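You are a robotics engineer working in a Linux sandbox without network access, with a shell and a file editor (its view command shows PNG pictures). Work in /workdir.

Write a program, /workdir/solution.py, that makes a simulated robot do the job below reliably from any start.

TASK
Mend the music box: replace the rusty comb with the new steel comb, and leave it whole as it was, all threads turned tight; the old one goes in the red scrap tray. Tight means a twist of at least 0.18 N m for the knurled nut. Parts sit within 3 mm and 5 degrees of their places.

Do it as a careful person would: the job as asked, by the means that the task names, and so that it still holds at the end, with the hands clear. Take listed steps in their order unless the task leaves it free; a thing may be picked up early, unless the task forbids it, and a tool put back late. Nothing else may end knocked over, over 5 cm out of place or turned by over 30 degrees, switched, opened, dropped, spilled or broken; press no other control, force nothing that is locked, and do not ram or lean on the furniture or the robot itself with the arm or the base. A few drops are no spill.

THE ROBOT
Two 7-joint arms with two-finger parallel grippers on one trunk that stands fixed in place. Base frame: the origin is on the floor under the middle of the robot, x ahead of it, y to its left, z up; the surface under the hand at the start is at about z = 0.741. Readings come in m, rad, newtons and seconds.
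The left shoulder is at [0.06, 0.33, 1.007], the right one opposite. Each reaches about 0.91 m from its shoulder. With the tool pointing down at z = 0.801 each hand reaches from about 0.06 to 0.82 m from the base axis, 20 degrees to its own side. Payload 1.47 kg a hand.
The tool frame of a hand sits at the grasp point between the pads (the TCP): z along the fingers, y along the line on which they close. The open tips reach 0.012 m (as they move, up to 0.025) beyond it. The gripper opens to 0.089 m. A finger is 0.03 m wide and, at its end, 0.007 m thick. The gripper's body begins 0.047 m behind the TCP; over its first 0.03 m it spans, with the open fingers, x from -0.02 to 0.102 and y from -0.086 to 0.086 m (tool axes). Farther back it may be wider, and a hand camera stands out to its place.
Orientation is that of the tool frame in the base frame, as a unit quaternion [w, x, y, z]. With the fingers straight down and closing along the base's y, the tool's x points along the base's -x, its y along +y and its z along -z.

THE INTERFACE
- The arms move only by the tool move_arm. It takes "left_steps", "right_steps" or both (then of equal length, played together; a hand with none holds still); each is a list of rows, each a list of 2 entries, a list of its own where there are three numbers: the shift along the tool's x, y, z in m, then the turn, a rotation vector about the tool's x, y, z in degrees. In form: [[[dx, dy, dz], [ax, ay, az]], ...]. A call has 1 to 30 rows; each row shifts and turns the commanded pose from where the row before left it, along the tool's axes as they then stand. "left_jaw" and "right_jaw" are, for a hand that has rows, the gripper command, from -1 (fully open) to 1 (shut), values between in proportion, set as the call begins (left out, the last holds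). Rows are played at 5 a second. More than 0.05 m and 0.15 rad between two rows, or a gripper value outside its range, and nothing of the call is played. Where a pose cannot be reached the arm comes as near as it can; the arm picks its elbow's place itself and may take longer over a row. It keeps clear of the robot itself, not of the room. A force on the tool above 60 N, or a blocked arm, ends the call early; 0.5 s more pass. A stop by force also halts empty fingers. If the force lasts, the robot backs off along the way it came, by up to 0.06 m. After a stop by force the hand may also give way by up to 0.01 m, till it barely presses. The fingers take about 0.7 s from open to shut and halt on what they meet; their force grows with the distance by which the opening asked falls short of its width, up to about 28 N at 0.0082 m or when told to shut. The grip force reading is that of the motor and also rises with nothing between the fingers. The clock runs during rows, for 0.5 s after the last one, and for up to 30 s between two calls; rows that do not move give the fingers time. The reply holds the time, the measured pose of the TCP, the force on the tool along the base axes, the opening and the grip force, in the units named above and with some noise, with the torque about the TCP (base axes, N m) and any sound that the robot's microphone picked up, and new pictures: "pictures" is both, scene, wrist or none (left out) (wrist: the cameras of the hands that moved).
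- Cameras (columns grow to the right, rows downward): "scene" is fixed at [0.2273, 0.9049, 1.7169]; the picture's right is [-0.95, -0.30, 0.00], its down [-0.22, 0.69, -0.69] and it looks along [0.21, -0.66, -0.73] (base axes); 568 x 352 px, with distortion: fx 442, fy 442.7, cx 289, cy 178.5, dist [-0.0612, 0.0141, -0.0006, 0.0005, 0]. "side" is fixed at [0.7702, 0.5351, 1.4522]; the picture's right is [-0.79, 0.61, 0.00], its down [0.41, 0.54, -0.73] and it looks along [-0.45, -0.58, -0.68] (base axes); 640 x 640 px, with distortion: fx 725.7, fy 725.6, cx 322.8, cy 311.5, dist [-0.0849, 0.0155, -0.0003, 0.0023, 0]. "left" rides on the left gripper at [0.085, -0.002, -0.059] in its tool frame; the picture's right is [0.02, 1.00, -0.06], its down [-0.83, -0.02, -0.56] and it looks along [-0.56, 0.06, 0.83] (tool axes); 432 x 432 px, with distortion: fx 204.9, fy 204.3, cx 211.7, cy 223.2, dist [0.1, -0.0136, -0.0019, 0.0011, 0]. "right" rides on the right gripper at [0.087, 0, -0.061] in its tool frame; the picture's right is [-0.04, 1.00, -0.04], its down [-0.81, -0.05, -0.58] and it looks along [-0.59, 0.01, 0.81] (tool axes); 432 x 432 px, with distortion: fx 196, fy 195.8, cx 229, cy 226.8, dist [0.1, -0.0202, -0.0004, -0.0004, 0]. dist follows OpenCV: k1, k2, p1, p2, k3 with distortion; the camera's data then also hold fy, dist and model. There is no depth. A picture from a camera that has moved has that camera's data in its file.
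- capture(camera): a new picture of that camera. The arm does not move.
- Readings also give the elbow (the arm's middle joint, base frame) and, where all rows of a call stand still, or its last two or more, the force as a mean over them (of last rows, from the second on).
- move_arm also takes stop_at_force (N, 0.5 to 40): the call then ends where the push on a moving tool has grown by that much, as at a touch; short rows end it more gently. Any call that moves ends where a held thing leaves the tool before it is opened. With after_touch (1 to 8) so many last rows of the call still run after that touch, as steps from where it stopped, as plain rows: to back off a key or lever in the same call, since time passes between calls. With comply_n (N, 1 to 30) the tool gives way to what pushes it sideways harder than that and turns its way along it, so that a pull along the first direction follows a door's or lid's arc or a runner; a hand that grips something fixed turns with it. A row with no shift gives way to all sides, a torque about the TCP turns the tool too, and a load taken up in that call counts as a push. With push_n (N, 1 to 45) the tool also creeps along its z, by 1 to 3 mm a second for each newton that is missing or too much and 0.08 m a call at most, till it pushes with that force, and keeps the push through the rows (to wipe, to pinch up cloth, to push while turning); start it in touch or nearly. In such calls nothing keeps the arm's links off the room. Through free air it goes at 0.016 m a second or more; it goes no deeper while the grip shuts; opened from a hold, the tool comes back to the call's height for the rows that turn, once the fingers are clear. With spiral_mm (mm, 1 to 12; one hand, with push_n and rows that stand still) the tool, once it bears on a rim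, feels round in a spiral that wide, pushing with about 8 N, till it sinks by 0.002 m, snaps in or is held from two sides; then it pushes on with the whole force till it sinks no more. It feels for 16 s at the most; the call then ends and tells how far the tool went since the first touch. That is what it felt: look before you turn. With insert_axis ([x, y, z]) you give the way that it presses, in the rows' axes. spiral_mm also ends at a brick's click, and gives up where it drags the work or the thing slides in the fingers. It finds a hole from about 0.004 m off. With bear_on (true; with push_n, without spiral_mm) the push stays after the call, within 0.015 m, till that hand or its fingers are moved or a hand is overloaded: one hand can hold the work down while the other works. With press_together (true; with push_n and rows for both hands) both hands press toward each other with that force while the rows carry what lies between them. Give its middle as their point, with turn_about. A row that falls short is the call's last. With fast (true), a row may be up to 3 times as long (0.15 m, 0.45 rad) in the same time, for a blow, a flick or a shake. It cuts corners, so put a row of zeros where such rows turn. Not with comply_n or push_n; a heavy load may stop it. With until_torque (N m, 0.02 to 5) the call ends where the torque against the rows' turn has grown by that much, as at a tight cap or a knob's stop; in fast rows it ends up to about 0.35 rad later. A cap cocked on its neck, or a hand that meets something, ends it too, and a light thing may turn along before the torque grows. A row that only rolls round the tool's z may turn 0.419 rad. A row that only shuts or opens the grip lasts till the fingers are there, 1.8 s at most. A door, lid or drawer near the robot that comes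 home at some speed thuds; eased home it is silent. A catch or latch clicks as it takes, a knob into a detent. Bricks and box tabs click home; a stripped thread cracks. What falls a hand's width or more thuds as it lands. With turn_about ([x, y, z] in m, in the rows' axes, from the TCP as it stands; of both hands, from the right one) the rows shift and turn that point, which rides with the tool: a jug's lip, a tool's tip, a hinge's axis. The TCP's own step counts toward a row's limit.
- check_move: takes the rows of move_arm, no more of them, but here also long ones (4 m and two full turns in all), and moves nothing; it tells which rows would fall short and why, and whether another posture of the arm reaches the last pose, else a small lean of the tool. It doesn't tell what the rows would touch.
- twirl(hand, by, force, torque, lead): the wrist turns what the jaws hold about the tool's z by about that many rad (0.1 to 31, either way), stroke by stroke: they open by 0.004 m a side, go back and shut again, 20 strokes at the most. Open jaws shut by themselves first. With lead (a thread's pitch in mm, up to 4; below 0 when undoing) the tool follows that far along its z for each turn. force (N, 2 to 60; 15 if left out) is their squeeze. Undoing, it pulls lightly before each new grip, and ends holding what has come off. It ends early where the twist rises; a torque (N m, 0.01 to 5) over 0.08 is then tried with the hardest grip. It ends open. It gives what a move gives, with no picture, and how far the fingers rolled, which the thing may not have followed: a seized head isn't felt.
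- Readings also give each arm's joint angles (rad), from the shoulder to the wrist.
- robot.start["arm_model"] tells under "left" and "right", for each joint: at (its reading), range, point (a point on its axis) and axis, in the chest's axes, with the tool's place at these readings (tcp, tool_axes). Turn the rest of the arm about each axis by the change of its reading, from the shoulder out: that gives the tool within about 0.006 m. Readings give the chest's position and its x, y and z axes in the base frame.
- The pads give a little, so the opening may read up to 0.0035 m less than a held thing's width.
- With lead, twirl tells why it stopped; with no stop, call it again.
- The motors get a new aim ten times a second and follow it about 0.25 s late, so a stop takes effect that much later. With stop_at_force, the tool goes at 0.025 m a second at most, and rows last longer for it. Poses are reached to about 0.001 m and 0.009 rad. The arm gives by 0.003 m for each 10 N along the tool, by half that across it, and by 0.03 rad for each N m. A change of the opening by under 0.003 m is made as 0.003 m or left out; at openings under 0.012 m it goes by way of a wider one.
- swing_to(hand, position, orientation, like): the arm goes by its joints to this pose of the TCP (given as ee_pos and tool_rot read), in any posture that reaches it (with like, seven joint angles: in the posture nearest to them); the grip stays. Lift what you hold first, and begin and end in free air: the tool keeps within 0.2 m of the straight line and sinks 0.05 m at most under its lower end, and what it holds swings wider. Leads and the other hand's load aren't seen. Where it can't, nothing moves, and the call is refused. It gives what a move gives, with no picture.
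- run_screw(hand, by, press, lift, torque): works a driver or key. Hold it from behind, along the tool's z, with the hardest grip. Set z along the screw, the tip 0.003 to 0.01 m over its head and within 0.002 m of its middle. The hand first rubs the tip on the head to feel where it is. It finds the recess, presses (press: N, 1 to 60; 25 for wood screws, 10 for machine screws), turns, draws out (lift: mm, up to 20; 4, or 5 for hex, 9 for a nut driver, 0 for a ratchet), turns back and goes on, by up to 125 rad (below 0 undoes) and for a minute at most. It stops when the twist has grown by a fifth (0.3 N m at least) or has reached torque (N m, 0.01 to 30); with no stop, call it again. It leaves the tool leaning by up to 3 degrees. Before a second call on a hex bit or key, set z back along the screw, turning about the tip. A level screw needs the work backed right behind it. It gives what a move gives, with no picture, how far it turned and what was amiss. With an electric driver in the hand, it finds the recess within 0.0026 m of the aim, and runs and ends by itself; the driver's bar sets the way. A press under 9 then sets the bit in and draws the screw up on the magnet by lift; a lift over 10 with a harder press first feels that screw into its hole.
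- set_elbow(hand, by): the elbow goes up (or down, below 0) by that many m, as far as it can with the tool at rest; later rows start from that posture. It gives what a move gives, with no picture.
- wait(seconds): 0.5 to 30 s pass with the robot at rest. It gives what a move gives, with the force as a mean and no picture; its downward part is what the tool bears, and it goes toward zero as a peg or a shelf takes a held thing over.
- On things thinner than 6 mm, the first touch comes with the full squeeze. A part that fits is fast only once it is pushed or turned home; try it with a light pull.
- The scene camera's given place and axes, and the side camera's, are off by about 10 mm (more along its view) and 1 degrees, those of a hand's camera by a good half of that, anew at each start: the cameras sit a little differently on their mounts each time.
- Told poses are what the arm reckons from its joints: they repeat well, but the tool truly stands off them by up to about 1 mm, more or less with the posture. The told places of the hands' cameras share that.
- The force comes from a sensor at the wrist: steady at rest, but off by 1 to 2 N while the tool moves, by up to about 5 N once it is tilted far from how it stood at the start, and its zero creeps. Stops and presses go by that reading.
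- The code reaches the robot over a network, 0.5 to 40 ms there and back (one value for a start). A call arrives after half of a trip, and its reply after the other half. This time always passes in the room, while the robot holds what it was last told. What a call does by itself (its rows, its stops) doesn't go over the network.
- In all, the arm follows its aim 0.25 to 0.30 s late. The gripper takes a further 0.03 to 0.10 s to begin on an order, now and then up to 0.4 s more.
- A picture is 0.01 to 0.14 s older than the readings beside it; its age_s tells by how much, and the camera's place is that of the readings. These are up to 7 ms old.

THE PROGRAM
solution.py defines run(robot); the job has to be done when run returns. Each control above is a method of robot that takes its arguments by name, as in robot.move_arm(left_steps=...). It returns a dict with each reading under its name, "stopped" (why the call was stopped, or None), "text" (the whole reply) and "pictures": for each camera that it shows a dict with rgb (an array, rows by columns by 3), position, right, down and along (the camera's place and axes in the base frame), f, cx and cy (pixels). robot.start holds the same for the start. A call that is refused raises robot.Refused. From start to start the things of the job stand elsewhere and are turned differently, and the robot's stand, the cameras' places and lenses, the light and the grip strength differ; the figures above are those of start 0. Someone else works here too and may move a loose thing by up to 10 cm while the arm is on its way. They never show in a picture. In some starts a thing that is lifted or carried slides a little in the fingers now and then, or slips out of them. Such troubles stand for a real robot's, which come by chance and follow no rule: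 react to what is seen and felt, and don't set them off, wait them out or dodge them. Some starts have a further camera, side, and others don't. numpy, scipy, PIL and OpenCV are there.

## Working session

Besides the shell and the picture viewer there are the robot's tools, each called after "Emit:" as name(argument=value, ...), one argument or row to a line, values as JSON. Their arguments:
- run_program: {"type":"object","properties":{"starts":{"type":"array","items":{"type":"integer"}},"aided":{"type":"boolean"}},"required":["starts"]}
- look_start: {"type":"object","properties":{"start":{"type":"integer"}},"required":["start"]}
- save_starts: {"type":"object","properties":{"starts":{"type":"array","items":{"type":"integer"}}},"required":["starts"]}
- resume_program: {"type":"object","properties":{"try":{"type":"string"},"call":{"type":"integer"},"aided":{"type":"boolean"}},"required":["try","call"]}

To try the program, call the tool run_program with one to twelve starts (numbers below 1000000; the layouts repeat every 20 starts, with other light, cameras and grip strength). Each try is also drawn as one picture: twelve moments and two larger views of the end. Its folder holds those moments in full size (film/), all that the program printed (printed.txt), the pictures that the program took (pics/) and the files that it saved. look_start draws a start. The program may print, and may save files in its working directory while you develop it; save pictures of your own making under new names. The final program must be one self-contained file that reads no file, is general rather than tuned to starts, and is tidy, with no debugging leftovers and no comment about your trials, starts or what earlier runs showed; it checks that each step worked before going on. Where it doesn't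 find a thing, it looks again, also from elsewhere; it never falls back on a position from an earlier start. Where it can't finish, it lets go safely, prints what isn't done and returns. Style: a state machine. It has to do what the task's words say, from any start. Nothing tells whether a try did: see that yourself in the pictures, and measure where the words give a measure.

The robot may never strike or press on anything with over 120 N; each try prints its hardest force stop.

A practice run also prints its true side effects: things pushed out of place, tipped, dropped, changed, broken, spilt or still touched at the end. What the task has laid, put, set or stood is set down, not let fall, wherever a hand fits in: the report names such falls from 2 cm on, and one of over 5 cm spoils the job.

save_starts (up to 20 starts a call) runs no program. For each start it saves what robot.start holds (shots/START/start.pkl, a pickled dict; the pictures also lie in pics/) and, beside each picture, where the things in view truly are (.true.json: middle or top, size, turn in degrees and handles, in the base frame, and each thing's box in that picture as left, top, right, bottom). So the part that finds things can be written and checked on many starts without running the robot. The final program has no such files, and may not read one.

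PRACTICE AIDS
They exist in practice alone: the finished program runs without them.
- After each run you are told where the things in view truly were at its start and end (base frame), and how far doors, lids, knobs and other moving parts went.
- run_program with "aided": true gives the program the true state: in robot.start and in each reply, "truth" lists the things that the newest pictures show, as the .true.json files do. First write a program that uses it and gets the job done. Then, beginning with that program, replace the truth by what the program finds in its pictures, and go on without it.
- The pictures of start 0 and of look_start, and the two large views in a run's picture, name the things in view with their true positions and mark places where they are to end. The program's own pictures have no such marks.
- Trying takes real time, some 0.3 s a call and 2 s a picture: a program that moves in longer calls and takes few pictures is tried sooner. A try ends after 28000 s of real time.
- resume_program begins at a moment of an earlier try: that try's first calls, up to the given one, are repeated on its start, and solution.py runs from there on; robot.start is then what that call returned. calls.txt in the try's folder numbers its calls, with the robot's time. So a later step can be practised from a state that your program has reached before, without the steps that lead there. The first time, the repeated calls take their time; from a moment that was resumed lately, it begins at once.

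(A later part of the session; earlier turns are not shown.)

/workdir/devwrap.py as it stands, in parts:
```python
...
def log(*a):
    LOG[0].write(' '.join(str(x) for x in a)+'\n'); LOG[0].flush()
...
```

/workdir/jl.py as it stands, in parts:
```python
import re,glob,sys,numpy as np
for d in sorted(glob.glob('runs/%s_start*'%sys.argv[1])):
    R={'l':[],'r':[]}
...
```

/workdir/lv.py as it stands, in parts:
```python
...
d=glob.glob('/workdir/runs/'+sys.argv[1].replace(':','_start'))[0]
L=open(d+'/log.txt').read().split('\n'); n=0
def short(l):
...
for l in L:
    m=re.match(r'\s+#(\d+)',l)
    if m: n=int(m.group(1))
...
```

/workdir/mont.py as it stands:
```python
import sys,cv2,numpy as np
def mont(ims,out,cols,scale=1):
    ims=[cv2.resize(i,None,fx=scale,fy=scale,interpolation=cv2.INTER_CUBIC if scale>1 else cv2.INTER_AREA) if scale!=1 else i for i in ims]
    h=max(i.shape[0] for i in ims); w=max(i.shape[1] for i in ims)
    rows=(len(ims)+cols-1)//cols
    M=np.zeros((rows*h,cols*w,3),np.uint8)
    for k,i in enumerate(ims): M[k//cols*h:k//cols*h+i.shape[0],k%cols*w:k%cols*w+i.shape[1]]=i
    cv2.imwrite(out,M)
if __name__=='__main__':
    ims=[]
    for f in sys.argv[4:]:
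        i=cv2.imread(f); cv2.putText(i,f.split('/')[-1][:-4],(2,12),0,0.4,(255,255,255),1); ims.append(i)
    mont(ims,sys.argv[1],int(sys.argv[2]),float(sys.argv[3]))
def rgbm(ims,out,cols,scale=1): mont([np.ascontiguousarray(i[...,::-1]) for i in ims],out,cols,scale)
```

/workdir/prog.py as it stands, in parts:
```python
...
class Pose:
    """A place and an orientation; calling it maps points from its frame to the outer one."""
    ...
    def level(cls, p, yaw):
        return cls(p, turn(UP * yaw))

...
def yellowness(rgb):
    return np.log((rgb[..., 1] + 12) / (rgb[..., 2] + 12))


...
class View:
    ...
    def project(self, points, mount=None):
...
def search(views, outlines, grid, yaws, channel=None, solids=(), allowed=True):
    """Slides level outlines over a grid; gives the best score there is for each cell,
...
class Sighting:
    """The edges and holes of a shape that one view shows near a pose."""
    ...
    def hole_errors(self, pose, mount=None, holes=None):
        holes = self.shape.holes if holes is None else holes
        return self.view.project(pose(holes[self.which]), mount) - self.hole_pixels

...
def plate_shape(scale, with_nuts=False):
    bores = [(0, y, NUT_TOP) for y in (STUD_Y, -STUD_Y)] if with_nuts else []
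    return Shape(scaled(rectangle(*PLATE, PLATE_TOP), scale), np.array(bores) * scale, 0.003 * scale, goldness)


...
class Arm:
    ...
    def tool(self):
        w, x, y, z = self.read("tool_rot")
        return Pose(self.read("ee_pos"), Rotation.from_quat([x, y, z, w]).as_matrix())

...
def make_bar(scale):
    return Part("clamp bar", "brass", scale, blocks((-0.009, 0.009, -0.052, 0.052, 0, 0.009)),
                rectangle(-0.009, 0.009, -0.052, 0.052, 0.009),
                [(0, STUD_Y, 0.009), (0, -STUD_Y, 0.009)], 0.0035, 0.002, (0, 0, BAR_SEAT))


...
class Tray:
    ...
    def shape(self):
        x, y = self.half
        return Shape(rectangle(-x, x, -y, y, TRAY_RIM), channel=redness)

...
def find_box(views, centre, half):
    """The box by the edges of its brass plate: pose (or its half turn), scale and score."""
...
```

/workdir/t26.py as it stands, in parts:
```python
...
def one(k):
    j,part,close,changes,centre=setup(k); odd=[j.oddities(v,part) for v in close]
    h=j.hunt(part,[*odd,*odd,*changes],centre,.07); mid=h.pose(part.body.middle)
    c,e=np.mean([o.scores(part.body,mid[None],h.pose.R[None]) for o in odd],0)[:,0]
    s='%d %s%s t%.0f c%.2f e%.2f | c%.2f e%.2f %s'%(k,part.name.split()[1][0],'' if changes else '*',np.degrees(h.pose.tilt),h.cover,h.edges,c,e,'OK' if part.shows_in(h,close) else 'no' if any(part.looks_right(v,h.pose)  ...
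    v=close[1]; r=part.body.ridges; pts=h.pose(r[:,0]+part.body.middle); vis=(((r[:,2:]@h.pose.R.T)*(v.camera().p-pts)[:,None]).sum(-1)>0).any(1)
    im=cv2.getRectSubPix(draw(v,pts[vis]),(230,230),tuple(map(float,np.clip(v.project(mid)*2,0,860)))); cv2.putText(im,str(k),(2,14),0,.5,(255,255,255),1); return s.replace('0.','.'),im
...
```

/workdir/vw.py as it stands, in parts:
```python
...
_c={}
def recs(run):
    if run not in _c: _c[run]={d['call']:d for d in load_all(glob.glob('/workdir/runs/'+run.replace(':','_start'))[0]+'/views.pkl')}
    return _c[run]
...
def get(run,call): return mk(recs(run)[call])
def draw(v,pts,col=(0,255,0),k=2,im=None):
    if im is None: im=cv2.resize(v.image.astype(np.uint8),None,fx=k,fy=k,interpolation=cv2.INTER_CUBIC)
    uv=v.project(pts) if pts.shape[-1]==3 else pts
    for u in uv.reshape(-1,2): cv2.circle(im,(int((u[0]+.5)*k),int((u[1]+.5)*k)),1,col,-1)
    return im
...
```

Emit:
run_program(
  starts=[212,213,214,215,216,217,218,219,220,221,222,223],
)

```text
start 212: the program ran to its end; ended at 1598 s after 507 calls; force stops 0; side effects: none; picture: runs/040_start212/film.png
truly, at the start (base frame, m): cylinder music box middle [0.57, 0.13, 0.783], turned -111.0 degrees; steel comb middle [0.606, 0.398, 0.745], turned -59.0 degrees; brass clamp bar middle [0.541, 0.14, 0.81], turned -111.0 degrees; knurled nut middle [0.553, 0.173, 0.824], turned -136.0 degrees; knurled nut middle [0.529, 0.108, 0.825], turned -102.0 degrees; rusty comb middle [0.556, 0.135, 0.799], turned -111.0 degrees; red scrap tray top [0.549, -0.157, 0.743], turned -88.0 degrees; red scrap tray middle [0.549, -0.157, 0.749], turned -88.0 degrees
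truly, at the end (base frame, m): cylinder music box middle [0.569, 0.13, 0.783], turned -111.0 degrees; steel comb middle [0.556, 0.134, 0.799], turned -111.0 degrees; brass clamp bar middle [0.54, 0.14, 0.81], turned -111.0 degrees; knurled nut middle [0.553, 0.173, 0.823], turned -108.0 degrees; knurled nut middle [0.528, 0.108, 0.823], turned -95.0 degrees; rusty comb middle [0.556, -0.156, 0.749], turned -89.0 degrees; red scrap tray top [0.549, -0.157, 0.743], turned -88.0 degrees; grooved post middle [0.43, -0.716, 0.781], turned -92.0 degrees; grooved post middle [0.505, -0.72, 0.781], turned -97.0 degrees
 clamp bar has to be gripped afresh|The music box is mended.

start 213: the program ran to its end; ended at 1408 s after 398 calls; force stops 0; side effects: none; picture: runs/040_start213/film.png
truly, at the start (base frame, m): cylinder music box middle [0.503, 0.115, 0.775], turned -117.0 degrees; steel comb middle [0.632, 0.353, 0.737], turned -45.0 degrees; brass clamp bar middle [0.476, 0.129, 0.8], turned -117.0 degrees; knurled nut middle [0.491, 0.159, 0.814], turned -162.0 degrees; knurled nut middle [0.461, 0.099, 0.813], turned -7.0 degrees; rusty comb middle [0.49, 0.122, 0.79], turned -117.0 degrees; red scrap tray top [0.546, -0.217, 0.735], turned -101.0 degrees; red scrap tray middle [0.546, -0.217, 0.742], turned -101.0 degrees
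truly, at the end (base frame, m): cylinder music box middle [0.502, 0.116, 0.775], turned -117.0 degrees; steel comb middle [0.489, 0.121, 0.79], turned -117.0 degrees; brass clamp bar middle [0.475, 0.128, 0.8], turned -117.0 degrees; knurled nut middle [0.491, 0.159, 0.813], turned 169.0 degrees; knurled nut middle [0.46, 0.099, 0.813], turned -116.0 degrees; rusty comb middle [0.551, -0.219, 0.741], turned -101.0 degrees; red scrap tray top [0.546, -0.217, 0.735], turned -101.0 degrees; red scrap tray middle [0.546, -0.217, 0.742], turned -101.0 degrees
): the held thing left the tool; th|The music box is mended.

start 214: the program ran to its end; ended at 1804 s after 443 calls; force stops 0; side effects: none; picture: runs/040_start214/film.png
truly, at the start (base frame, m): cylinder music box middle [0.459, -0.033, 0.781], turned -105.0 degrees; steel comb middle [0.401, 0.21, 0.742], turned 25.0 degrees; brass clamp bar middle [0.43, -0.025, 0.808], turned -105.0 degrees; knurled nut middle [0.439, 0.009, 0.821], turned 138.0 degrees; knurled nut middle [0.42, -0.059, 0.822], turned 0.0 degrees; rusty comb middle [0.446, -0.029, 0.797], turned -105.0 degrees; red scrap tray top [0.564, -0.273, 0.74], turned -88.0 degrees; red scrap tray middle [0.564, -0.273, 0.747], turned -88.0 degrees
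truly, at the end (base frame, m): cylinder music box middle [0.457, -0.03, 0.781], turned -107.0 degrees; steel comb middle [0.444, -0.027, 0.797], turned -107.0 degrees; brass clamp bar middle [0.427, -0.022, 0.808], turned -107.0 degrees; knurled nut middle [0.438, 0.012, 0.82], turned -123.0 degrees; knurled nut middle [0.418, -0.055, 0.82], turned -75.0 degrees; rusty comb middle [0.571, -0.272, 0.746], turned -89.0 degrees; red scrap tray top [0.564, -0.273, 0.74], turned -88.0 degrees; red scrap tray middle [0.564, -0.273, 0.747], turned -88.0 degrees
he right nut isn't fast on its seat|The music box is mended.

start 215: the program ran to its end; ended at 2316 s after 906 calls; force stops 0; side effects: none; picture: runs/040_start215/film.png
truly, at the start (base frame, m): cylinder music box middle [0.464, -0.072, 0.776], turned -114.0 degrees; steel comb middle [0.563, 0.163, 0.74], turned 88.0 degrees; brass clamp bar middle [0.438, -0.06, 0.8], turned -114.0 degrees; knurled nut middle [0.452, -0.031, 0.812], turned -114.0 degrees; knurled nut middle [0.425, -0.089, 0.813], turned 3.0 degrees; rusty comb middle [0.452, -0.066, 0.79], turned -114.0 degrees; red scrap tray top [0.424, -0.332, 0.738], turned -91.0 degrees; red scrap tray middle [0.424, -0.332, 0.745], turned -91.0 degrees; leaflet middle [0.758, -0.108, 0.877], turned -105.0 degrees; round polish tin middle [0.783, -0.492, 0.748], turned -136.0 degrees
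truly, at the end (base frame, m): cylinder music box middle [0.464, -0.07, 0.776], turned -115.0 degrees; steel comb middle [0.453, -0.065, 0.79], turned -114.0 degrees; brass clamp bar middle [0.493, 0.214, 0.739], turned -30.0 degrees; knurled nut middle [0.481, 0.165, 0.742], turned 90.0 degrees; knurled nut middle [0.43, 0.2, 0.742], turned -23.0 degrees; rusty comb middle [0.438, -0.335, 0.744], turned -75.0 degrees; red scrap tray top [0.425, -0.332, 0.738], turned -91.0 degrees; red scrap tray middle [0.425, -0.332, 0.745], turned -91.0 degrees
clamp bar onto the studs, left nut onto the studs, right nut

start 216: the program ran to its end; ended at 1295 s after 374 calls; force stops 0; side effects: none; picture: runs/040_start216/film.png
truly, at the start (base frame, m): cylinder music box middle [0.592, 0.078, 0.794], turned -89.0 degrees; steel comb middle [0.652, 0.294, 0.754], turned 50.0 degrees; brass clamp bar middle [0.56, 0.077, 0.822], turned -89.0 degrees; knurled nut middle [0.56, 0.114, 0.836], turned -22.0 degrees; knurled nut middle [0.561, 0.041, 0.836], turned -31.0 degrees; rusty comb middle [0.577, 0.078, 0.811], turned -89.0 degrees; red scrap tray top [0.511, -0.26, 0.752], turned -82.0 degrees; red scrap tray middle [0.511, -0.26, 0.76], turned -82.0 degrees
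truly, at the end (base frame, m): cylinder music box middle [0.591, 0.079, 0.794], turned -90.0 degrees; steel comb middle [0.577, 0.078, 0.811], turned -90.0 degrees; brass clamp bar middle [0.559, 0.078, 0.822], turned -90.0 degrees; knurled nut middle [0.559, 0.115, 0.835], turned -41.0 degrees; knurled nut middle [0.56, 0.043, 0.835], turned -94.0 degrees; rusty comb middle [0.517, -0.26, 0.759], turned -82.0 degrees; red scrap tray top [0.511, -0.26, 0.752], turned -82.0 degrees; red scrap tray middle [0.511, -0.26, 0.76], turned -82.0 degrees; grooved post middle [0.369, -0.782, 0.791], turned -95.0 degrees
The music box is mended.

start 217: the program ran to its end; ended at 1398 s after 417 calls; force stops 0; side effects: none; picture: runs/040_start217/film.png
truly, at the start (base frame, m): cylinder music box middle [0.549, -0.006, 0.788], turned -103.0 degrees; steel comb middle [0.418, 0.234, 0.748], turned 173.0 degrees; brass clamp bar middle [0.518, 0.001, 0.815], turned -103.0 degrees; knurled nut middle [0.526, 0.036, 0.828], turned -103.0 degrees; knurled nut middle [0.51, -0.034, 0.828], turned -103.0 degrees; rusty comb middle [0.535, -0.002, 0.804], turned -103.0 degrees; red scrap tray top [0.567, -0.266, 0.746], turned -74.0 degrees; red scrap tray middle [0.567, -0.266, 0.752], turned -74.0 degrees
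truly, at the end (base frame, m): cylinder music box middle [0.549, -0.005, 0.788], turned -103.0 degrees; steel comb middle [0.535, -0.001, 0.804], turned -103.0 degrees; brass clamp bar middle [0.518, 0.002, 0.815], turned -103.0 degrees; knurled nut middle [0.526, 0.037, 0.828], turned -4.0 degrees; knurled nut middle [0.51, -0.033, 0.828], turned -146.0 degrees; rusty comb middle [0.573, -0.263, 0.752], turned -74.0 degrees; red scrap tray top [0.567, -0.266, 0.746], turned -74.0 degrees; red scrap tray middle [0.567, -0.266, 0.752], turned -74.0 degrees
right nut isn't between the fingers|The music box is mended.

start 218: the program ran to its end; ended at 1848 s after 520 calls; force stops 0; side effects: none; picture: runs/040_start218/film.png
truly, at the start (base frame, m): cylinder music box middle [0.45, 0.129, 0.79], turned -50.0 degrees; steel comb middle [0.466, 0.447, 0.752], turned 88.0 degrees; brass clamp bar middle [0.427, 0.109, 0.816], turned -50.0 degrees; knurled nut middle [0.405, 0.135, 0.829], turned 94.0 degrees; knurled nut middle [0.449, 0.083, 0.828], turned -50.0 degrees; rusty comb middle [0.439, 0.12, 0.805], turned -50.0 degrees; red scrap tray top [0.507, -0.17, 0.75], turned -75.0 degrees; red scrap tray middle [0.507, -0.17, 0.757], turned -75.0 degrees; leaflet middle [0.711, 0.203, 0.89], turned -89.0 degrees
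truly, at the end (base frame, m): cylinder music box middle [0.449, 0.128, 0.79], turned -50.0 degrees; steel comb middle [0.439, 0.119, 0.805], turned -50.0 degrees; brass clamp bar middle [0.427, 0.109, 0.816], turned 130.0 degrees; knurled nut middle [0.405, 0.135, 0.828], turned -39.0 degrees; knurled nut middle [0.448, 0.083, 0.828], turned 123.0 degrees; rusty comb middle [0.512, -0.169, 0.756], turned -76.0 degrees; red scrap tray top [0.507, -0.17, 0.75], turned -75.0 degrees; grooved post middle [0.455, -0.703, 0.785], turned -83.0 degrees; red scrap tray middle [0.507, -0.17, 0.757], turned -75.0 degrees; grooved post middle [0.53, -0.695, 0.785], turned -88.0 degrees
clamp bar doesn't lie as it was put|The music box is mended.

start 219: the program ran to its end; ended at 185 s after 83 calls; force stops 0; side effects: none; picture: runs/040_start219/film.png
truly, at the start (base frame, m): cylinder music box middle [0.449, 0.187, 0.775], turned -84.0 degrees; steel comb middle [0.442, 0.397, 0.739], turned -143.0 degrees; brass clamp bar middle [0.42, 0.184, 0.801], turned -84.0 degrees; knurled nut middle [0.417, 0.217, 0.814], turned -132.0 degrees; knurled nut middle [0.423, 0.15, 0.813], turned -84.0 degrees; rusty comb middle [0.436, 0.185, 0.791], turned -84.0 degrees; red scrap tray top [0.489, -0.209, 0.737], turned -87.0 degrees; leaflet middle [0.746, 0.073, 0.858], turned -95.0 degrees; red scrap tray middle [0.489, -0.209, 0.744], turned -87.0 degrees
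truly, at the end (base frame, m): cylinder music box middle [0.449, 0.187, 0.775], turned -84.0 degrees; steel comb middle [0.442, 0.397, 0.739], turned -143.0 degrees; brass clamp bar middle [0.42, 0.184, 0.801], turned -84.0 degrees; knurled nut middle [0.417, 0.217, 0.814], turned -132.0 degrees; knurled nut middle [0.423, 0.15, 0.813], turned -84.0 degrees; rusty comb middle [0.436, 0.185, 0.791], turned -84.0 degrees; red scrap tray top [0.489, -0.209, 0.737], turned -87.0 degrees; red scrap tray middle [0.489, -0.209, 0.744], turned -87.0 degrees; grooved post middle [0.403, -0.739, 0.773], turned -87.0 degrees
the music box can't be made out|Not done: the whole job

start 220: the program ran to its end; ended at 1626 s after 465 calls; force stops 0; side effects: none; picture: runs/040_start220/film.png
truly, at the start (base frame, m): cylinder music box middle [0.435, 0.052, 0.787], turned -74.0 degrees; steel comb middle [0.318, 0.243, 0.747], turned -75.0 degrees; brass clamp bar middle [0.405, 0.044, 0.815], turned -74.0 degrees; knurled nut middle [0.395, 0.078, 0.829], turned 66.0 degrees; knurled nut middle [0.415, 0.009, 0.83], turned -101.0 degrees; rusty comb middle [0.421, 0.048, 0.803], turned -74.0 degrees; red scrap tray top [0.442, -0.266, 0.745], turned -87.0 degrees; red scrap tray middle [0.442, -0.266, 0.751], turned -87.0 degrees; leaflet middle [0.713, -0.015, 0.87], turned -103.0 degrees
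truly, at the end (base frame, m): cylinder music box middle [0.435, 0.052, 0.787], turned -74.0 degrees; steel comb middle [0.421, 0.048, 0.803], turned -74.0 degrees; brass clamp bar middle [0.404, 0.044, 0.815], turned -74.0 degrees; knurled nut middle [0.394, 0.078, 0.828], turned -17.0 degrees; knurled nut middle [0.414, 0.009, 0.828], turned -176.0 degrees; rusty comb middle [0.45, -0.265, 0.751], turned -86.0 degrees; red scrap tray top [0.442, -0.266, 0.745], turned -87.0 degrees; red scrap tray middle [0.442, -0.266, 0.751], turned -87.0 degrees; grooved post middle [0.321, -0.787, 0.783], turned -91.0 degrees
 right nut has to be gripped afresh|The music box is mended.

start 221: the program ran to its end; ended at 1804 s after 526 calls; force stops 0; side effects: none; picture: runs/040_start221/film.png
truly, at the start (base frame, m): cylinder music box middle [0.357, 0.003, 0.785], turned -106.0 degrees; steel comb middle [0.541, 0.128, 0.748], turned 25.0 degrees; brass clamp bar middle [0.328, 0.011, 0.811], turned -106.0 degrees; knurled nut middle [0.338, 0.044, 0.826], turned 168.0 degrees; knurled nut middle [0.319, -0.021, 0.824], turned -106.0 degrees; rusty comb middle [0.344, 0.007, 0.801], turned -106.0 degrees; red scrap tray top [0.436, -0.254, 0.746], turned -98.0 degrees; red scrap tray middle [0.436, -0.254, 0.753], turned -98.0 degrees; leaflet middle [0.738, -0.007, 0.884], turned -99.0 degrees
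truly, at the end (base frame, m): cylinder music box middle [0.355, 0.004, 0.785], turned -107.0 degrees; steel comb middle [0.342, 0.007, 0.801], turned -107.0 degrees; brass clamp bar middle [0.326, 0.012, 0.811], turned -106.0 degrees; knurled nut middle [0.336, 0.045, 0.824], turned -16.0 degrees; knurled nut middle [0.316, -0.02, 0.824], turned 38.0 degrees; rusty comb middle [0.444, -0.255, 0.752], turned -98.0 degrees; red scrap tray top [0.436, -0.254, 0.746], turned -98.0 degrees; red scrap tray middle [0.436, -0.254, 0.753], turned -98.0 degrees
 the held thing left the tool; the |The music box is mended.

start 222: the program ran to its end; ended at 1556 s after 417 calls; force stops 0; side effects: none; picture: runs/040_start222/film.png
truly, at the start (base frame, m): cylinder music box middle [0.547, -0.005, 0.789], turned -60.0 degrees; steel comb middle [0.526, 0.273, 0.753], turned 34.0 degrees; brass clamp bar middle [0.522, -0.019, 0.813], turned -60.0 degrees; knurled nut middle [0.507, 0.009, 0.825], turned 150.0 degrees; knurled nut middle [0.538, -0.047, 0.825], turned -60.0 degrees; rusty comb middle [0.536, -0.011, 0.803], turned -60.0 degrees; red scrap tray top [0.586, -0.297, 0.751], turned -71.0 degrees; leaflet middle [0.785, 0.054, 0.89], turned -82.0 degrees; red scrap tray middle [0.586, -0.297, 0.758], turned -71.0 degrees
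truly, at the end (base frame, m): cylinder music box middle [0.546, -0.004, 0.789], turned -61.0 degrees; steel comb middle [0.535, -0.011, 0.803], turned -61.0 degrees; brass clamp bar middle [0.522, -0.018, 0.813], turned -61.0 degrees; knurled nut middle [0.505, 0.01, 0.825], turned 57.0 degrees; knurled nut middle [0.537, -0.046, 0.825], turned -2.0 degrees; rusty comb middle [0.592, -0.295, 0.757], turned -71.0 degrees; red scrap tray top [0.586, -0.297, 0.751], turned -71.0 degrees; red scrap tray middle [0.586, -0.297, 0.758], turned -71.0 degrees
The music box is mended.

start 223: the program ran to its end; ended at 1525 s after 415 calls; force stops 0; side effects: none; picture: runs/040_start223/film.png
truly, at the start (base frame, m): cylinder music box middle [0.485, 0.034, 0.791], turned -88.0 degrees; steel comb middle [0.565, 0.326, 0.751], turned -80.0 degrees; brass clamp bar middle [0.452, 0.033, 0.819], turned -88.0 degrees; knurled nut middle [0.451, 0.07, 0.833], turned 161.0 degrees; knurled nut middle [0.454, -0.003, 0.833], turned -88.0 degrees; rusty comb middle [0.47, 0.034, 0.808], turned -88.0 degrees; red scrap tray top [0.417, -0.309, 0.748], turned -83.0 degrees; red scrap tray middle [0.417, -0.309, 0.755], turned -83.0 degrees; leaflet middle [0.73, -0.026, 0.876], turned -93.0 degrees
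truly, at the end (base frame, m): cylinder music box middle [0.484, 0.035, 0.791], turned -88.0 degrees; steel comb middle [0.47, 0.034, 0.808], turned -88.0 degrees; brass clamp bar middle [0.453, 0.033, 0.819], turned -88.0 degrees; knurled nut middle [0.451, 0.07, 0.833], turned -113.0 degrees; knurled nut middle [0.454, -0.003, 0.833], turned 75.0 degrees; rusty comb middle [0.422, -0.308, 0.755], turned -83.0 degrees; red scrap tray top [0.417, -0.309, 0.748], turned -83.0 degrees; red scrap tray middle [0.417, -0.309, 0.755], turned -83.0 degrees
The music box is mended.
```

```bash
cd /workdir; cat > ev.py <<'EOF'
"""events per start of a run: ev.py 040 [starts]"""
import sys,glob,re,itertools
for d in sorted(glob.glob('runs/%s_start*'%sys.argv[1])):
    s=d.split('start')[1]
    if sys.argv[2:] and s not in sys.argv[2:]: continue
    n=0; out=[]
    for l in open(d+'/log.txt'):
        m=re.match(r'\s+#(\d+)',l)
        if m: n=int(m[1])
        if re.match(r'SAY.*:|NOTE (grope|hand|push|pinch)|Traceback',l) or l.startswith('SAY') and not re.search(r'aside|onto the studs|into the tray|mended',l):
            out.append((re.sub(r'stopped in row.*left the tool.*','SLIP',l.split(' ',1)[1].strip()).replace('the ','')[:60],n))
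    print(s+':',' | '.join('%s@%d%s'%(k,g[0][1],'x%d'%len(g) if len(g)>1 else '') for k,g in((k,list(g)) for k,g in itertools.groupby(out,lambda x:x[0])))[:900])
EOF
python3 ev.py 040; grep "calib \|STATE" runs/040_start219/log.txt | cut -c1-160
```

```text
212: set_aside: clamp bar has to be gripped afresh@282x3 | grope True 4@401
213: carry: SLIP@58
214: check_seat: right nut isn't fast on its seat@374
215: set_aside: left nut doesn't lie as it was put@88 | lift: SLIP@221 | scrap: SLIP@274 | set_aside: clamp bar has to be gripped afresh@394x5 | set_aside: clamp bar doesn't lie as it was put@578 | set_aside: clamp bar has to be gripped afresh@614x8 | carry: SLIP@898 | Not done: clamp bar onto studs, left nut onto studs, right n@898
216: 
217: grope True 7@326 | grasp: right nut isn't between fingers@362
218: set_aside: clamp bar doesn't lie as it was put@312x2 | grope True 4@453
219: music box can't be made out@80 | Not done: whole job@80
220: lift: SLIP@184 | put_on: right nut doesn't sit right in fingers@401 | set_aside: right nut has to be gripped afresh@411
221: carry: SLIP@241 | push@267 | push: steel comb had to be slid clear@270 | set_aside: steel comb has to be gripped afresh@311 | lift: SLIP@341
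222: 
223: 
STATE survey call 0 t 0  grip None
STATE calibrate call 5 t 14.2  grip None
      calib [0.4039 0.1827 0.7182] 6.39 s 1.0032 e -0.12 h 0.24 [ 0.0126 -0.0027 -0.0081 -0.021  -0.0064 -0.0128  0.0058]
      calib [0.4552 0.184  0.765 ] -174.22 s 0.8076 e 0.01 h 0.00 [-0.0025  0.0022  0.0127 -0.0182 -0.0093 -0.0033  0.0036]
      calib [0.4201 0.1779 0.7546] 5.76 s 0.8922 e -0.08 h 0.02 [-0.0017 -0.0008  0.0024 -0.0138 -0.007  -0.0033  0.003 ]
      calib [0.4778 0.1872 0.7316] -173.26 s 0.9642 e -0.07 h 0.06 [-0.0051  0.0054  0.0096  0.0107  0.0064 -0.01    0.0027]
      calib [0.4283 0.171  0.7373] 5.28 s 0.9640 e -0.02 h 0.16 [ 0.0019 -0.0002 -0.0009 -0.0087  0.0067  0.0114  0.0045]
      calib [0.4873 0.1769 0.7405] -174.50 s 0.9727 e -0.23 h 0.00 [ 0.0006 -0.0024 -0.0067 -0.0266  0.012   0.0127  0.0053]
      calib [0.4322 0.175  0.7317] 4.82 s 0.9784 e -0.25 h 0.03 [-0.0075  0.0023  0.0025 -0.0028  0.0268  0.0313  0.0037]
      calib [0.485  0.1757 0.7475] -174.28 s 0.9294 e -0.23 h 0.09 [-0.002  -0.0018 -0.0029 -0.0292  0.0234  0.0161  0.0087]
      calib [0.4309 0.1863 0.7451] 5.56 s 0.9176 e -0.28 h 0.15 [-0.0015  0.0032  0.0073 -0.0057  0.008   0.0102  0.0064]
      calib [0.4877 0.1856 0.7453] -174.11 s 0.9412 e -0.46 h 0.07 [-0.0032 -0.0025 -0.0033 -0.037  -0.0013 -0.0035  0.0063]
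STATE give_up call 80 t 174.9  grip None
```

```bash
cd /workdir && grep "view " runs/040_start219/log.txt | cut -c1-75 | head -12; cat vw.py pv.py | head -60; python3 pv.py .8 040:219@4 040:219@10 040:219@12 040:219@14 040:219@16 040:219@18
```

```text
      view 4 aim [0.38 0.2  1.1  0.   0.   0.  ] err [ 0.3 -0.3  0.1  0.   
      view 5 aim [ 0.38 -0.2   1.1   0.    0.    0.  ] err [ 0.6  0.2 -0.5 
      view 10 aim [ 0.4287  0.1916  1.0005  0.5052 -0.0021  0.0032] err [-0
      view 12 aim [0.4208 0.1856 0.9308 0.4539 0.0009 0.0014] err [-0.   0.
      view 14 aim [ 0.4033  0.177   0.9412  1.6746  0.0018 -0.0016] err [ 0
      view 16 aim [ 0.4008  0.1971  0.8858  1.6738  0.0026 -0.0007] err [-0
      view 18 aim [ 0.3758  0.1892  0.9014  2.7237 -0.0023  0.0005] err [ 0
      view 20 aim [ 0.3871  0.1651  0.9409  3.7673  0.0007 -0.0023] err [ 0
      view 22 aim [ 0.4043  0.1669  0.921   4.8188 -0.0001  0.0017] err [ 0
      view 25 aim [ 0.4318  0.1801  1.0214  1.3078 -0.0022  0.0029] err [-0
      view 27 aim [ 0.4387  0.1888  0.9314  0.4525  0.0029 -0.0018] err [-0
      view 29 aim [ 0.4209  0.18    0.9412  1.6738  0.0001 -0.0017] err [-0
import pickle,glob,sys,numpy as np,cv2
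from prog import *
from mont import rgbm
from devwrap import load_all
np.set_printoptions(precision=4,suppress=True,linewidth=200)
_c={}
def recs(run):
    if run not in _c: _c[run]={d['call']:d for d in load_all(glob.glob('/workdir/runs/'+run.replace(':','_start'))[0]+'/views.pkl')}
    return _c[run]
def mk(d): 
    v=View(d['pic'],d['mount'].copy(),Pose(d['p'],d['R']),d['w']); return v
def get(run,call): return mk(recs(run)[call])
def draw(v,pts,col=(0,255,0),k=2,im=None):
    if im is None: im=cv2.resize(v.image.astype(np.uint8),None,fx=k,fy=k,interpolation=cv2.INTER_CUBIC)
    uv=v.project(pts) if pts.shape[-1]==3 else pts
    for u in uv.reshape(-1,2): cv2.circle(im,(int((u[0]+.5)*k),int((u[1]+.5)*k)),1,col,-1)
    return im
if __name__=='__main__':
    ims=[]
    for a in sys.argv[1:]:
        if ':' in a: run=a; continue
        a=str(min(recs(run),key=lambda c:abs(c-int(a)))); im=recs(run)[int(a)]['pic']['rgb'].copy(); cv2.putText(im,run+' '+a,(2,14),0,.5,(255,255,255),1); ims.append(im)
    rgbm(ims,'v/a.png',min(3,len(ims)),1)
"""pv.py scale run:start@call[-k] ... : nearest views at or before the call"""
from vw import *
import vw
ims=[]
for a in sys.argv[2:]:
    run,c=a.split('@'); n,k=(c.split('-')+['0'])[:2]
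    R=recs(run); C=sorted(x for x in R if x<=int(n))[-1-int(k)]
    im=R[C]['pic']['rgb'].copy(); cv2.putText(im,'%s %d'%(run,C),(2,14),0,.5,(255,255,255),1); ims.append(im)
    if len(vw._c)>1: vw._c.clear()
rgbm(ims,'v/a.png',4,float(sys.argv[1]))
```

View /workdir/v/a.png

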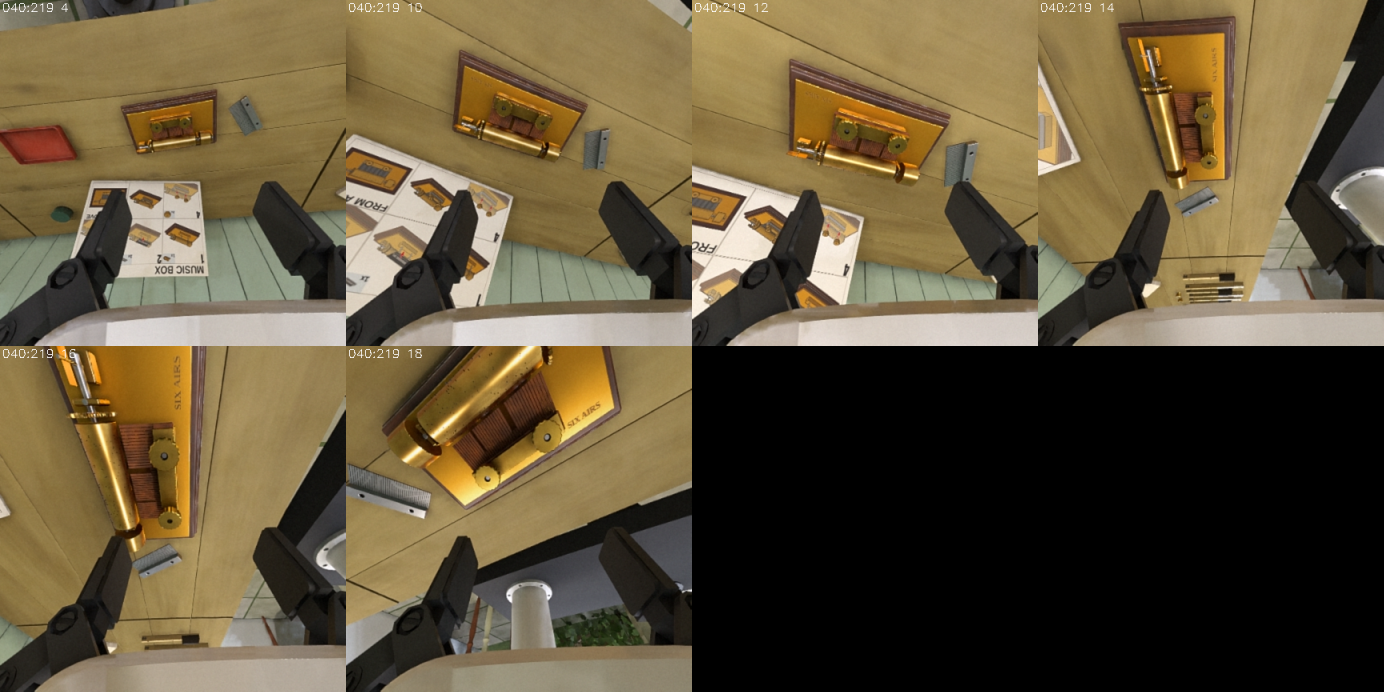

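```bash
cd /workdir && cat > t36.py <<'EOF'
from vw import *
run='040:219'; R=recs(run); ims=[]
c=np.array([.45,0,.741]); b,s,sc=find_box([get(run,4),get(run,5)],c,(.3,.5)); print(b.p,np.degrees(b.yaw),s,sc)
for k in [k for k in R if R[k]['p'][2]>0.99 and k>5]:
    v=get(run,k); b,s,sc=find_box([v],np.array([.449,.187,.741]),.28); print(k,b.p,np.degrees(b.yaw),s,sc)
    if len(ims)<4:
        im=draw(v,b(plate_shape(s).outline[:,:3]),k=3); u=(v.project(b((.03,0,.03)))*3).astype(int); ims.append(im[max(u[1]-220,0):,max(u[0]-300,0):][:440,:600])
        y=yellowness(v.image); y=cv2.resize(np.uint8(np.clip(y*150+30,0,255)),None,fx=3,fy=3); ims.append(np.dstack([y]*3)[max(u[1]-220,0):,max(u[0]-300,0):][:440,:600])
rgbm(ims,'v/a.png',2,1)
EOF
python3 t36.py; grep -h "calib " runs/0*_start{119,199}/log.txt | head -1
```

```text
[0.4   0.189 0.741] 6.000000000000001 0.94 0.6891562342643738
10 [0.402 0.178 0.741] 6.000000000000001 0.94 0.7953993678092957
25 [0.42  0.178 0.741] 6.000000000000001 0.94 0.7999757528305054
39 [0.429 0.172 0.741] 6.000000000000001 0.94 0.768866240978241
53 [0.4308 0.1718 0.741 ] 6.000000000000001 0.98 0.6217774152755737
68 [0.435 0.178 0.741] 6.000000000000001 0.94 0.7074340581893921
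      calib [0.4198 0.1834 0.7236] 6.15 s 0.9801 e 0.81 h 0.88 [-0.0005 -0.0058 -0.0083 -0.0035 -0.0014 -0.003   0.0058]
```

View /workdir/v/a.png

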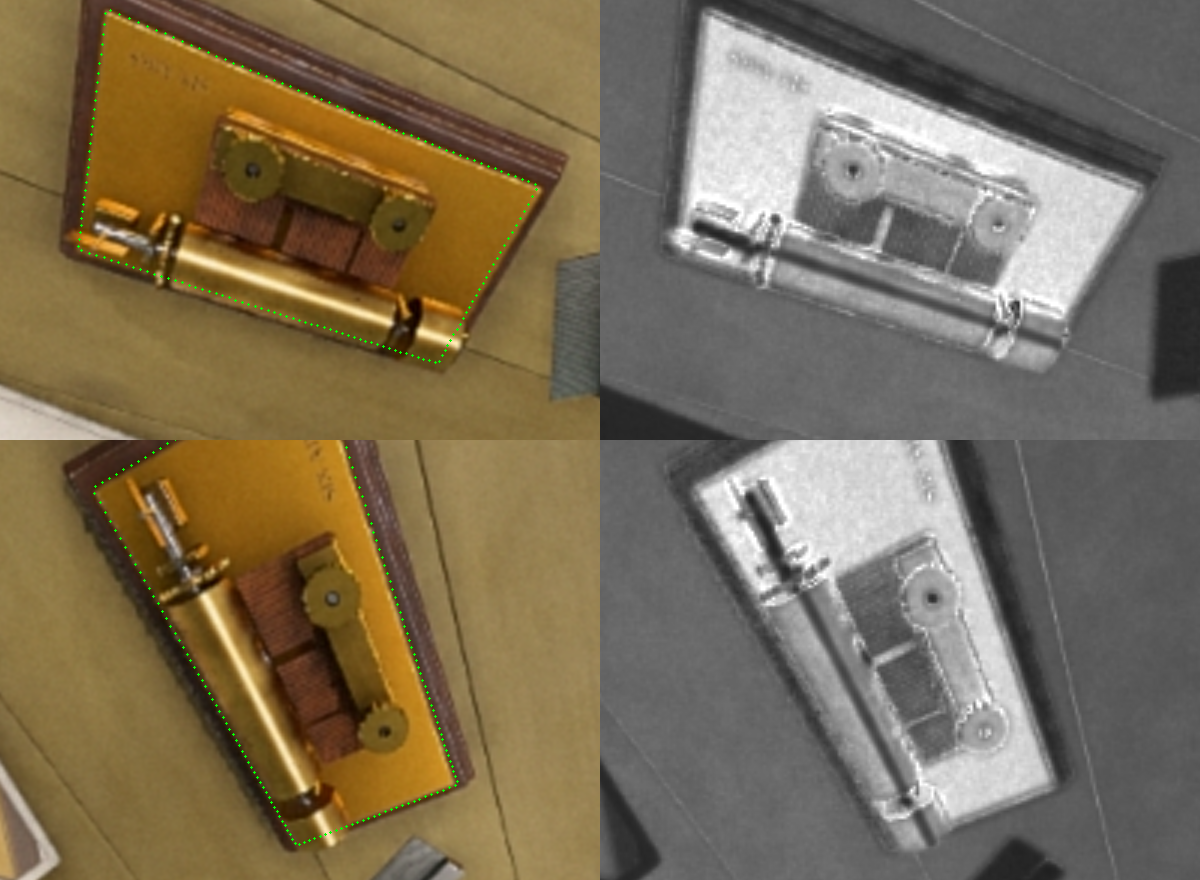

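```bash
cd /workdir && cat > t37a.py <<'EOF'
"""collect first calibrations -> cal3/<run>.pkl"""
from vw import *
import vw,re,os
os.makedirs('cal3',exist_ok=True)
for d in sorted(glob.glob('runs/03[347]_*')+glob.glob('runs/04*_start*')):
    run=d[5:].replace('_start',':'); out='cal3/'+run+'.pkl'
    if os.path.exists(out) or not os.path.exists(d+'/log.txt'): continue
    R=recs(run); n=0; cal=[]
    for l in open(d+'/log.txt'):
        m=re.match(r'\s+#(\d+)',l)
        if m: n=int(m[1])
        m=re.match(r'\s+calib \[([^\]]*)\] (\S+) s (\S+) e (\S+) h (\S+) \[([^\]]*)\]',l)
        if m: cal.append((n,np.array(m[1].split(),float),np.radians(float(m[2])),float(m[3]),float(m[4]),float(m[5]),np.array(m[6].split(),float)))
    last=lambda n,k:[dict(R[x],truth=None) for x in sorted(x for x in R if x<=n)[-k:]]
    h=R[cal[0][0]]['hand']; k=next((k for k,c in enumerate(cal) if R[c[0]]['hand']!=h),None)
    pickle.dump(dict(survey=last(5,2),first=last(cal[0][0],7),cal=cal[0],second=k and last(cal[k][0],6),before=k and cal[k-1],cal2=k and cal[k]),open(out,'wb'))
    print(run,'%.3f e%.2f h%.2f'%(cal[0][1][2],*cal[0][4:6]),k and 'e%.2f %s'%(cal[k][4],(cal[k][6][:3]*1e3).round()),end='; '); vw._c.clear()
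EOF
python3 t37a.py | sed 's/  */ /g'
```

```text
033:160 0.740 e0.81 h0.92 e0.78 [-2. -6. 0.]; 033:161 0.736 e0.84 h0.91 e0.85 [ 0. -3. 6.]; 033:162 0.752 e0.85 h0.92 e0.80 [ 2. -2. -18.]; 033:164 0.738 e0.71 h0.92 e0.85 [ 2. 4. -6.]; 033:165 0.735 e0.83 h0.92 e0.80 [4. 2. 4.]; 033:166 0.733 e0.80 h0.92 e0.83 [-0. -0. -3.]; 033:169 0.742 e0.82 h0.92 e0.83 [ 6. -5. -11.]; 033:171 0.750 e0.79 h0.92 e0.79 [-4. 4. 3.]; 033:172 0.749 e0.69 h0.92 e0.83 [-1. 2. -4.]; 033:176 0.746 e0.72 h0.92 e0.83 [ 6. -0. 5.]; 033:178 0.750 e0.76 h0.92 e0.84 [ 7. 2. -0.]; 033:179 0.735 e0.78 h0.92 e0.83 [-4. 2. 1.]; 034:181 0.733 e0.83 h0.92 e0.86 [0. 2. 7.]; 034:182 0.750 e0.82 h0.90 e0.80 [ 0. -4. 8.]; 034:183 0.748 e0.69 h0.92 e0.79 [4. 5. 3.]; 034:185 0.748 e0.74 h0.92 e0.83 [ 2. -2. 2.]; 034:186 0.731 e0.75 h0.92 None; 034:187 0.749 e0.66 h0.90 e0.77 [-2. 2. 0.]; 034:189 0.726 e0.84 h0.92 e0.85 [0. 6. 3.]; 034:191 0.747 e0.85 h0.92 e0.81 [-5. -3. 7.]; 034:198 0.755 e0.81 h0.92 e0.81 [ 3. -1. -1.]; 034:199 0.732 e0.83 h0.91 e0.84 [ 2. -8. -0.]; 037:200 0.749 e0.82 h0.92 e0.82 [-9. 1. 4.]; 037:201 0.741 e0.85 h0.92 e0.83 [-2. 2. 7.]; 037:202 0.747 e0.83 h0.92 e0.81 [ 3. -2. -3.]; 037:203 0.751 e0.80 h0.92 e0.83 [ 5. 5. -9.]; 037:204 0.739 e0.83 h0.92 e0.81 [-0. 2. -4.]; 037:205 0.732 e0.77 h0.92 e0.84 [ 1. -1. -15.]; 037:206 0.729 e0.78 h0.92 e0.85 [ 2. 0. -3.]; 037:207 0.748 e0.83 h0.92 e0.80 [-0. -4. 2.]; 037:208 0.745 e0.78 h0.92 e0.84 [-1. 8. 14.]; 037:209 0.745 e0.79 h0.92 e0.86 [5. 7. 5.]; 037:210 0.738 e0.79 h0.92 e0.78 [1. 2. 0.]; 037:211 0.741 e0.84 h0.92 e0.78 [ 2. -2. 4.]; 040:212 0.742 e0.85 h0.91 e0.85 [ 1. 1. -2.]; 040:213 0.735 e0.83 h0.92 e0.80 [ 6. -1. -0.]; 040:214 0.733 e0.84 h0.92 e0.86 [-0. 0. -7.]; 040:215 0.739 e0.73 h0.92 e0.84 [ 4. 1. -6.]; 040:216 0.751 e0.79 h0.92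 e0.80 [ 1. -0. -22.]; 040:217 0.748 e0.84 h0.91 e0.83 [ 2. 1. 13.]; 040:218 0.753 e0.74 h0.88 e0.82 [-2. 1. 6.]; 040:219 0.718 e-0.12 h0.24 None; 040:220 0.745 e0.76 h0.92 e0.79 [-1. 10. 2.]; 040:221 0.748 e0.84 h0.92 e0.87 [ 2. -0. -1.]; 040:222 0.748 e0.77 h0.92 e0.75 [-0. -0. 7.]; 040:223 0.752 e0.72 h0.92 e0.81 [ 4. 7. -8.]; 
```

```bash
cd /workdir && awk '/STATE locate call 3[67]/{f=1} f&&/STATE|SAY|fit /{print} /STATE recover call 394/{exit}' runs/040_start215/log.txt | cut -c1-130; echo; awk '/STATE locate call 2[56]/{f=1} f&&/STATE|SAY|fit /{print} /STATE recover call 282/{exit}' runs/040_start212/log.txt | cut -c1-130
```

```text
STATE locate call 377 t 1238.1 [] grip [-0.2  0.6 29.5]
      fit [379, 381] n60 h2 [0.4786 0.242  0.7349] yaw 51.3 tilt 0.0 d [ 0.2 -0.   0.3] e 0.88 h 1.00
STATE grasp call 381 t 1248.5 [] grip [-0.2  0.6 29.5]
      fit [385] n60 h2 [0.4766 0.2427 0.7333] yaw 51.2 tilt 0.0 d [-1.9  0.7 -1.6] e 0.83 h 0.65
STATE lift call 385 t 1254.9 [] grip [ 0.6 -2.  28. ]
STATE carry call 386 t 1256.7 [] grip [ 0.6 -2.  28. ]
      fit [387] n60 h2 [0.4726 0.2461 0.7471] yaw 50.4 tilt 0.1 d [-4.   2.7 -2.3] e 0.63 h 0.59
STATE set_aside call 388 t 1259.1 [] grip [ 1.1 -6.8 30.3]
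      fit [390] n60 h2 [0.4754 0.245  0.7505] yaw 50.5 tilt 0.1 d [ 0.7 -0.2  0. ] e 0.60 h 0.58
      fit [390] n60 h2 [0.475  0.2453 0.7502] yaw 50.5 tilt 0.1 d [ 0.3  0.1 -0.3] e 0.60 h 0.58
      fit [394] n60 h2 [0.4814 0.2417 0.7346] yaw 51.3 tilt 0.0 d [ 5.4 -3.8  0. ] e 0.92 h 1.00
SAY set_aside: the clamp bar has to be gripped afresh
STATE recover call 394 t 1268.6 [] grip [ 0.8 -6.7 30.6]

STATE locate call 263 t 838.4 [] grip [ 0.4 -0.9 29.6]
      fit [266, 268] n60 h2 [0.627  0.5144 0.7378] yaw 54.0 tilt 0.0 d [-0.2  0.  -1. ] e 0.92 h 1.00
STATE grasp call 268 t 850.4 [] grip [ 0.4 -0.9 29.6]
      fit [273] n60 h2 [0.6246 0.5159 0.737 ] yaw 53.8 tilt 0.2 d [-2.3  1.5 -0.8] e 0.89 h 0.66
STATE lift call 273 t 857.5 [] grip [ 0.5 -2.2 27.5]
STATE carry call 274 t 859.3 [] grip [ 0.5 -2.2 27.5]
      fit [275] n60 h2 [0.6222 0.518  0.7507] yaw 53.3 tilt 0.2 d [-2.8  2.3 -1.8] e 0.81 h 0.59
STATE set_aside call 276 t 861.6 [] grip [ 0.4 -5.9 29.3]
      fit [278] n60 h2 [0.6246 0.5154 0.7537] yaw 53.2 tilt 0.2 d [-0.  -0.3 -0.1] e 0.73 h 0.58
      fit [278] n60 h2 [0.6245 0.5156 0.7536] yaw 53.2 tilt 0.2 d [-0.2 -0.1 -0.1] e 0.77 h 0.58
      fit [282] n60 h2 [0.6305 0.5123 0.7387] yaw 54.3 tilt 0.0 d [ 5.8 -3.8  0. ] e 0.95 h 1.00
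SAY set_aside: the clamp bar has to be gripped afresh
STATE recover call 282 t 870.9 [] grip [ 0.6 -6.  29.6]
```

```bash
cd /workdir && cat > t38.py <<'EOF'
from vw import *
import vw
ims=[]
for run,k,p,yaw,s in (('040:215',387,[0.4786,0.242,0.7505],51.3,.945),('040:212',275,[0.627,0.5144,0.753],54,1.02)):
    v=get(run,k); bar=make_bar(s); pose=Pose.level(p,np.radians(yaw)); S=Sighting(v,bar.shape,pose,0.007)
    print(S.which,S.clarity,S.hole_errors(pose))
    im=draw(v,pose(bar.shape.holes),k=3); im=draw(v,S.hole_pixels,(255,0,0),k=3,im=im); u=(v.project(pose.p)*3).astype(int); ims.append(im[u[1]-200:,u[0]-400:][:340,:800]); vw._c.clear()
rgbm(ims,'v/a.png',1,1)
EOF
python3 t38.py
```

```text
[0 1] [18.2543  1.3718] [[-0.8436 -2.0795]
 [-4.0658 -7.964 ]]
[0 1] [22.6727  1.3266] [[ 0.5038 -2.3906]
 [-1.6597 -6.5739]]
```

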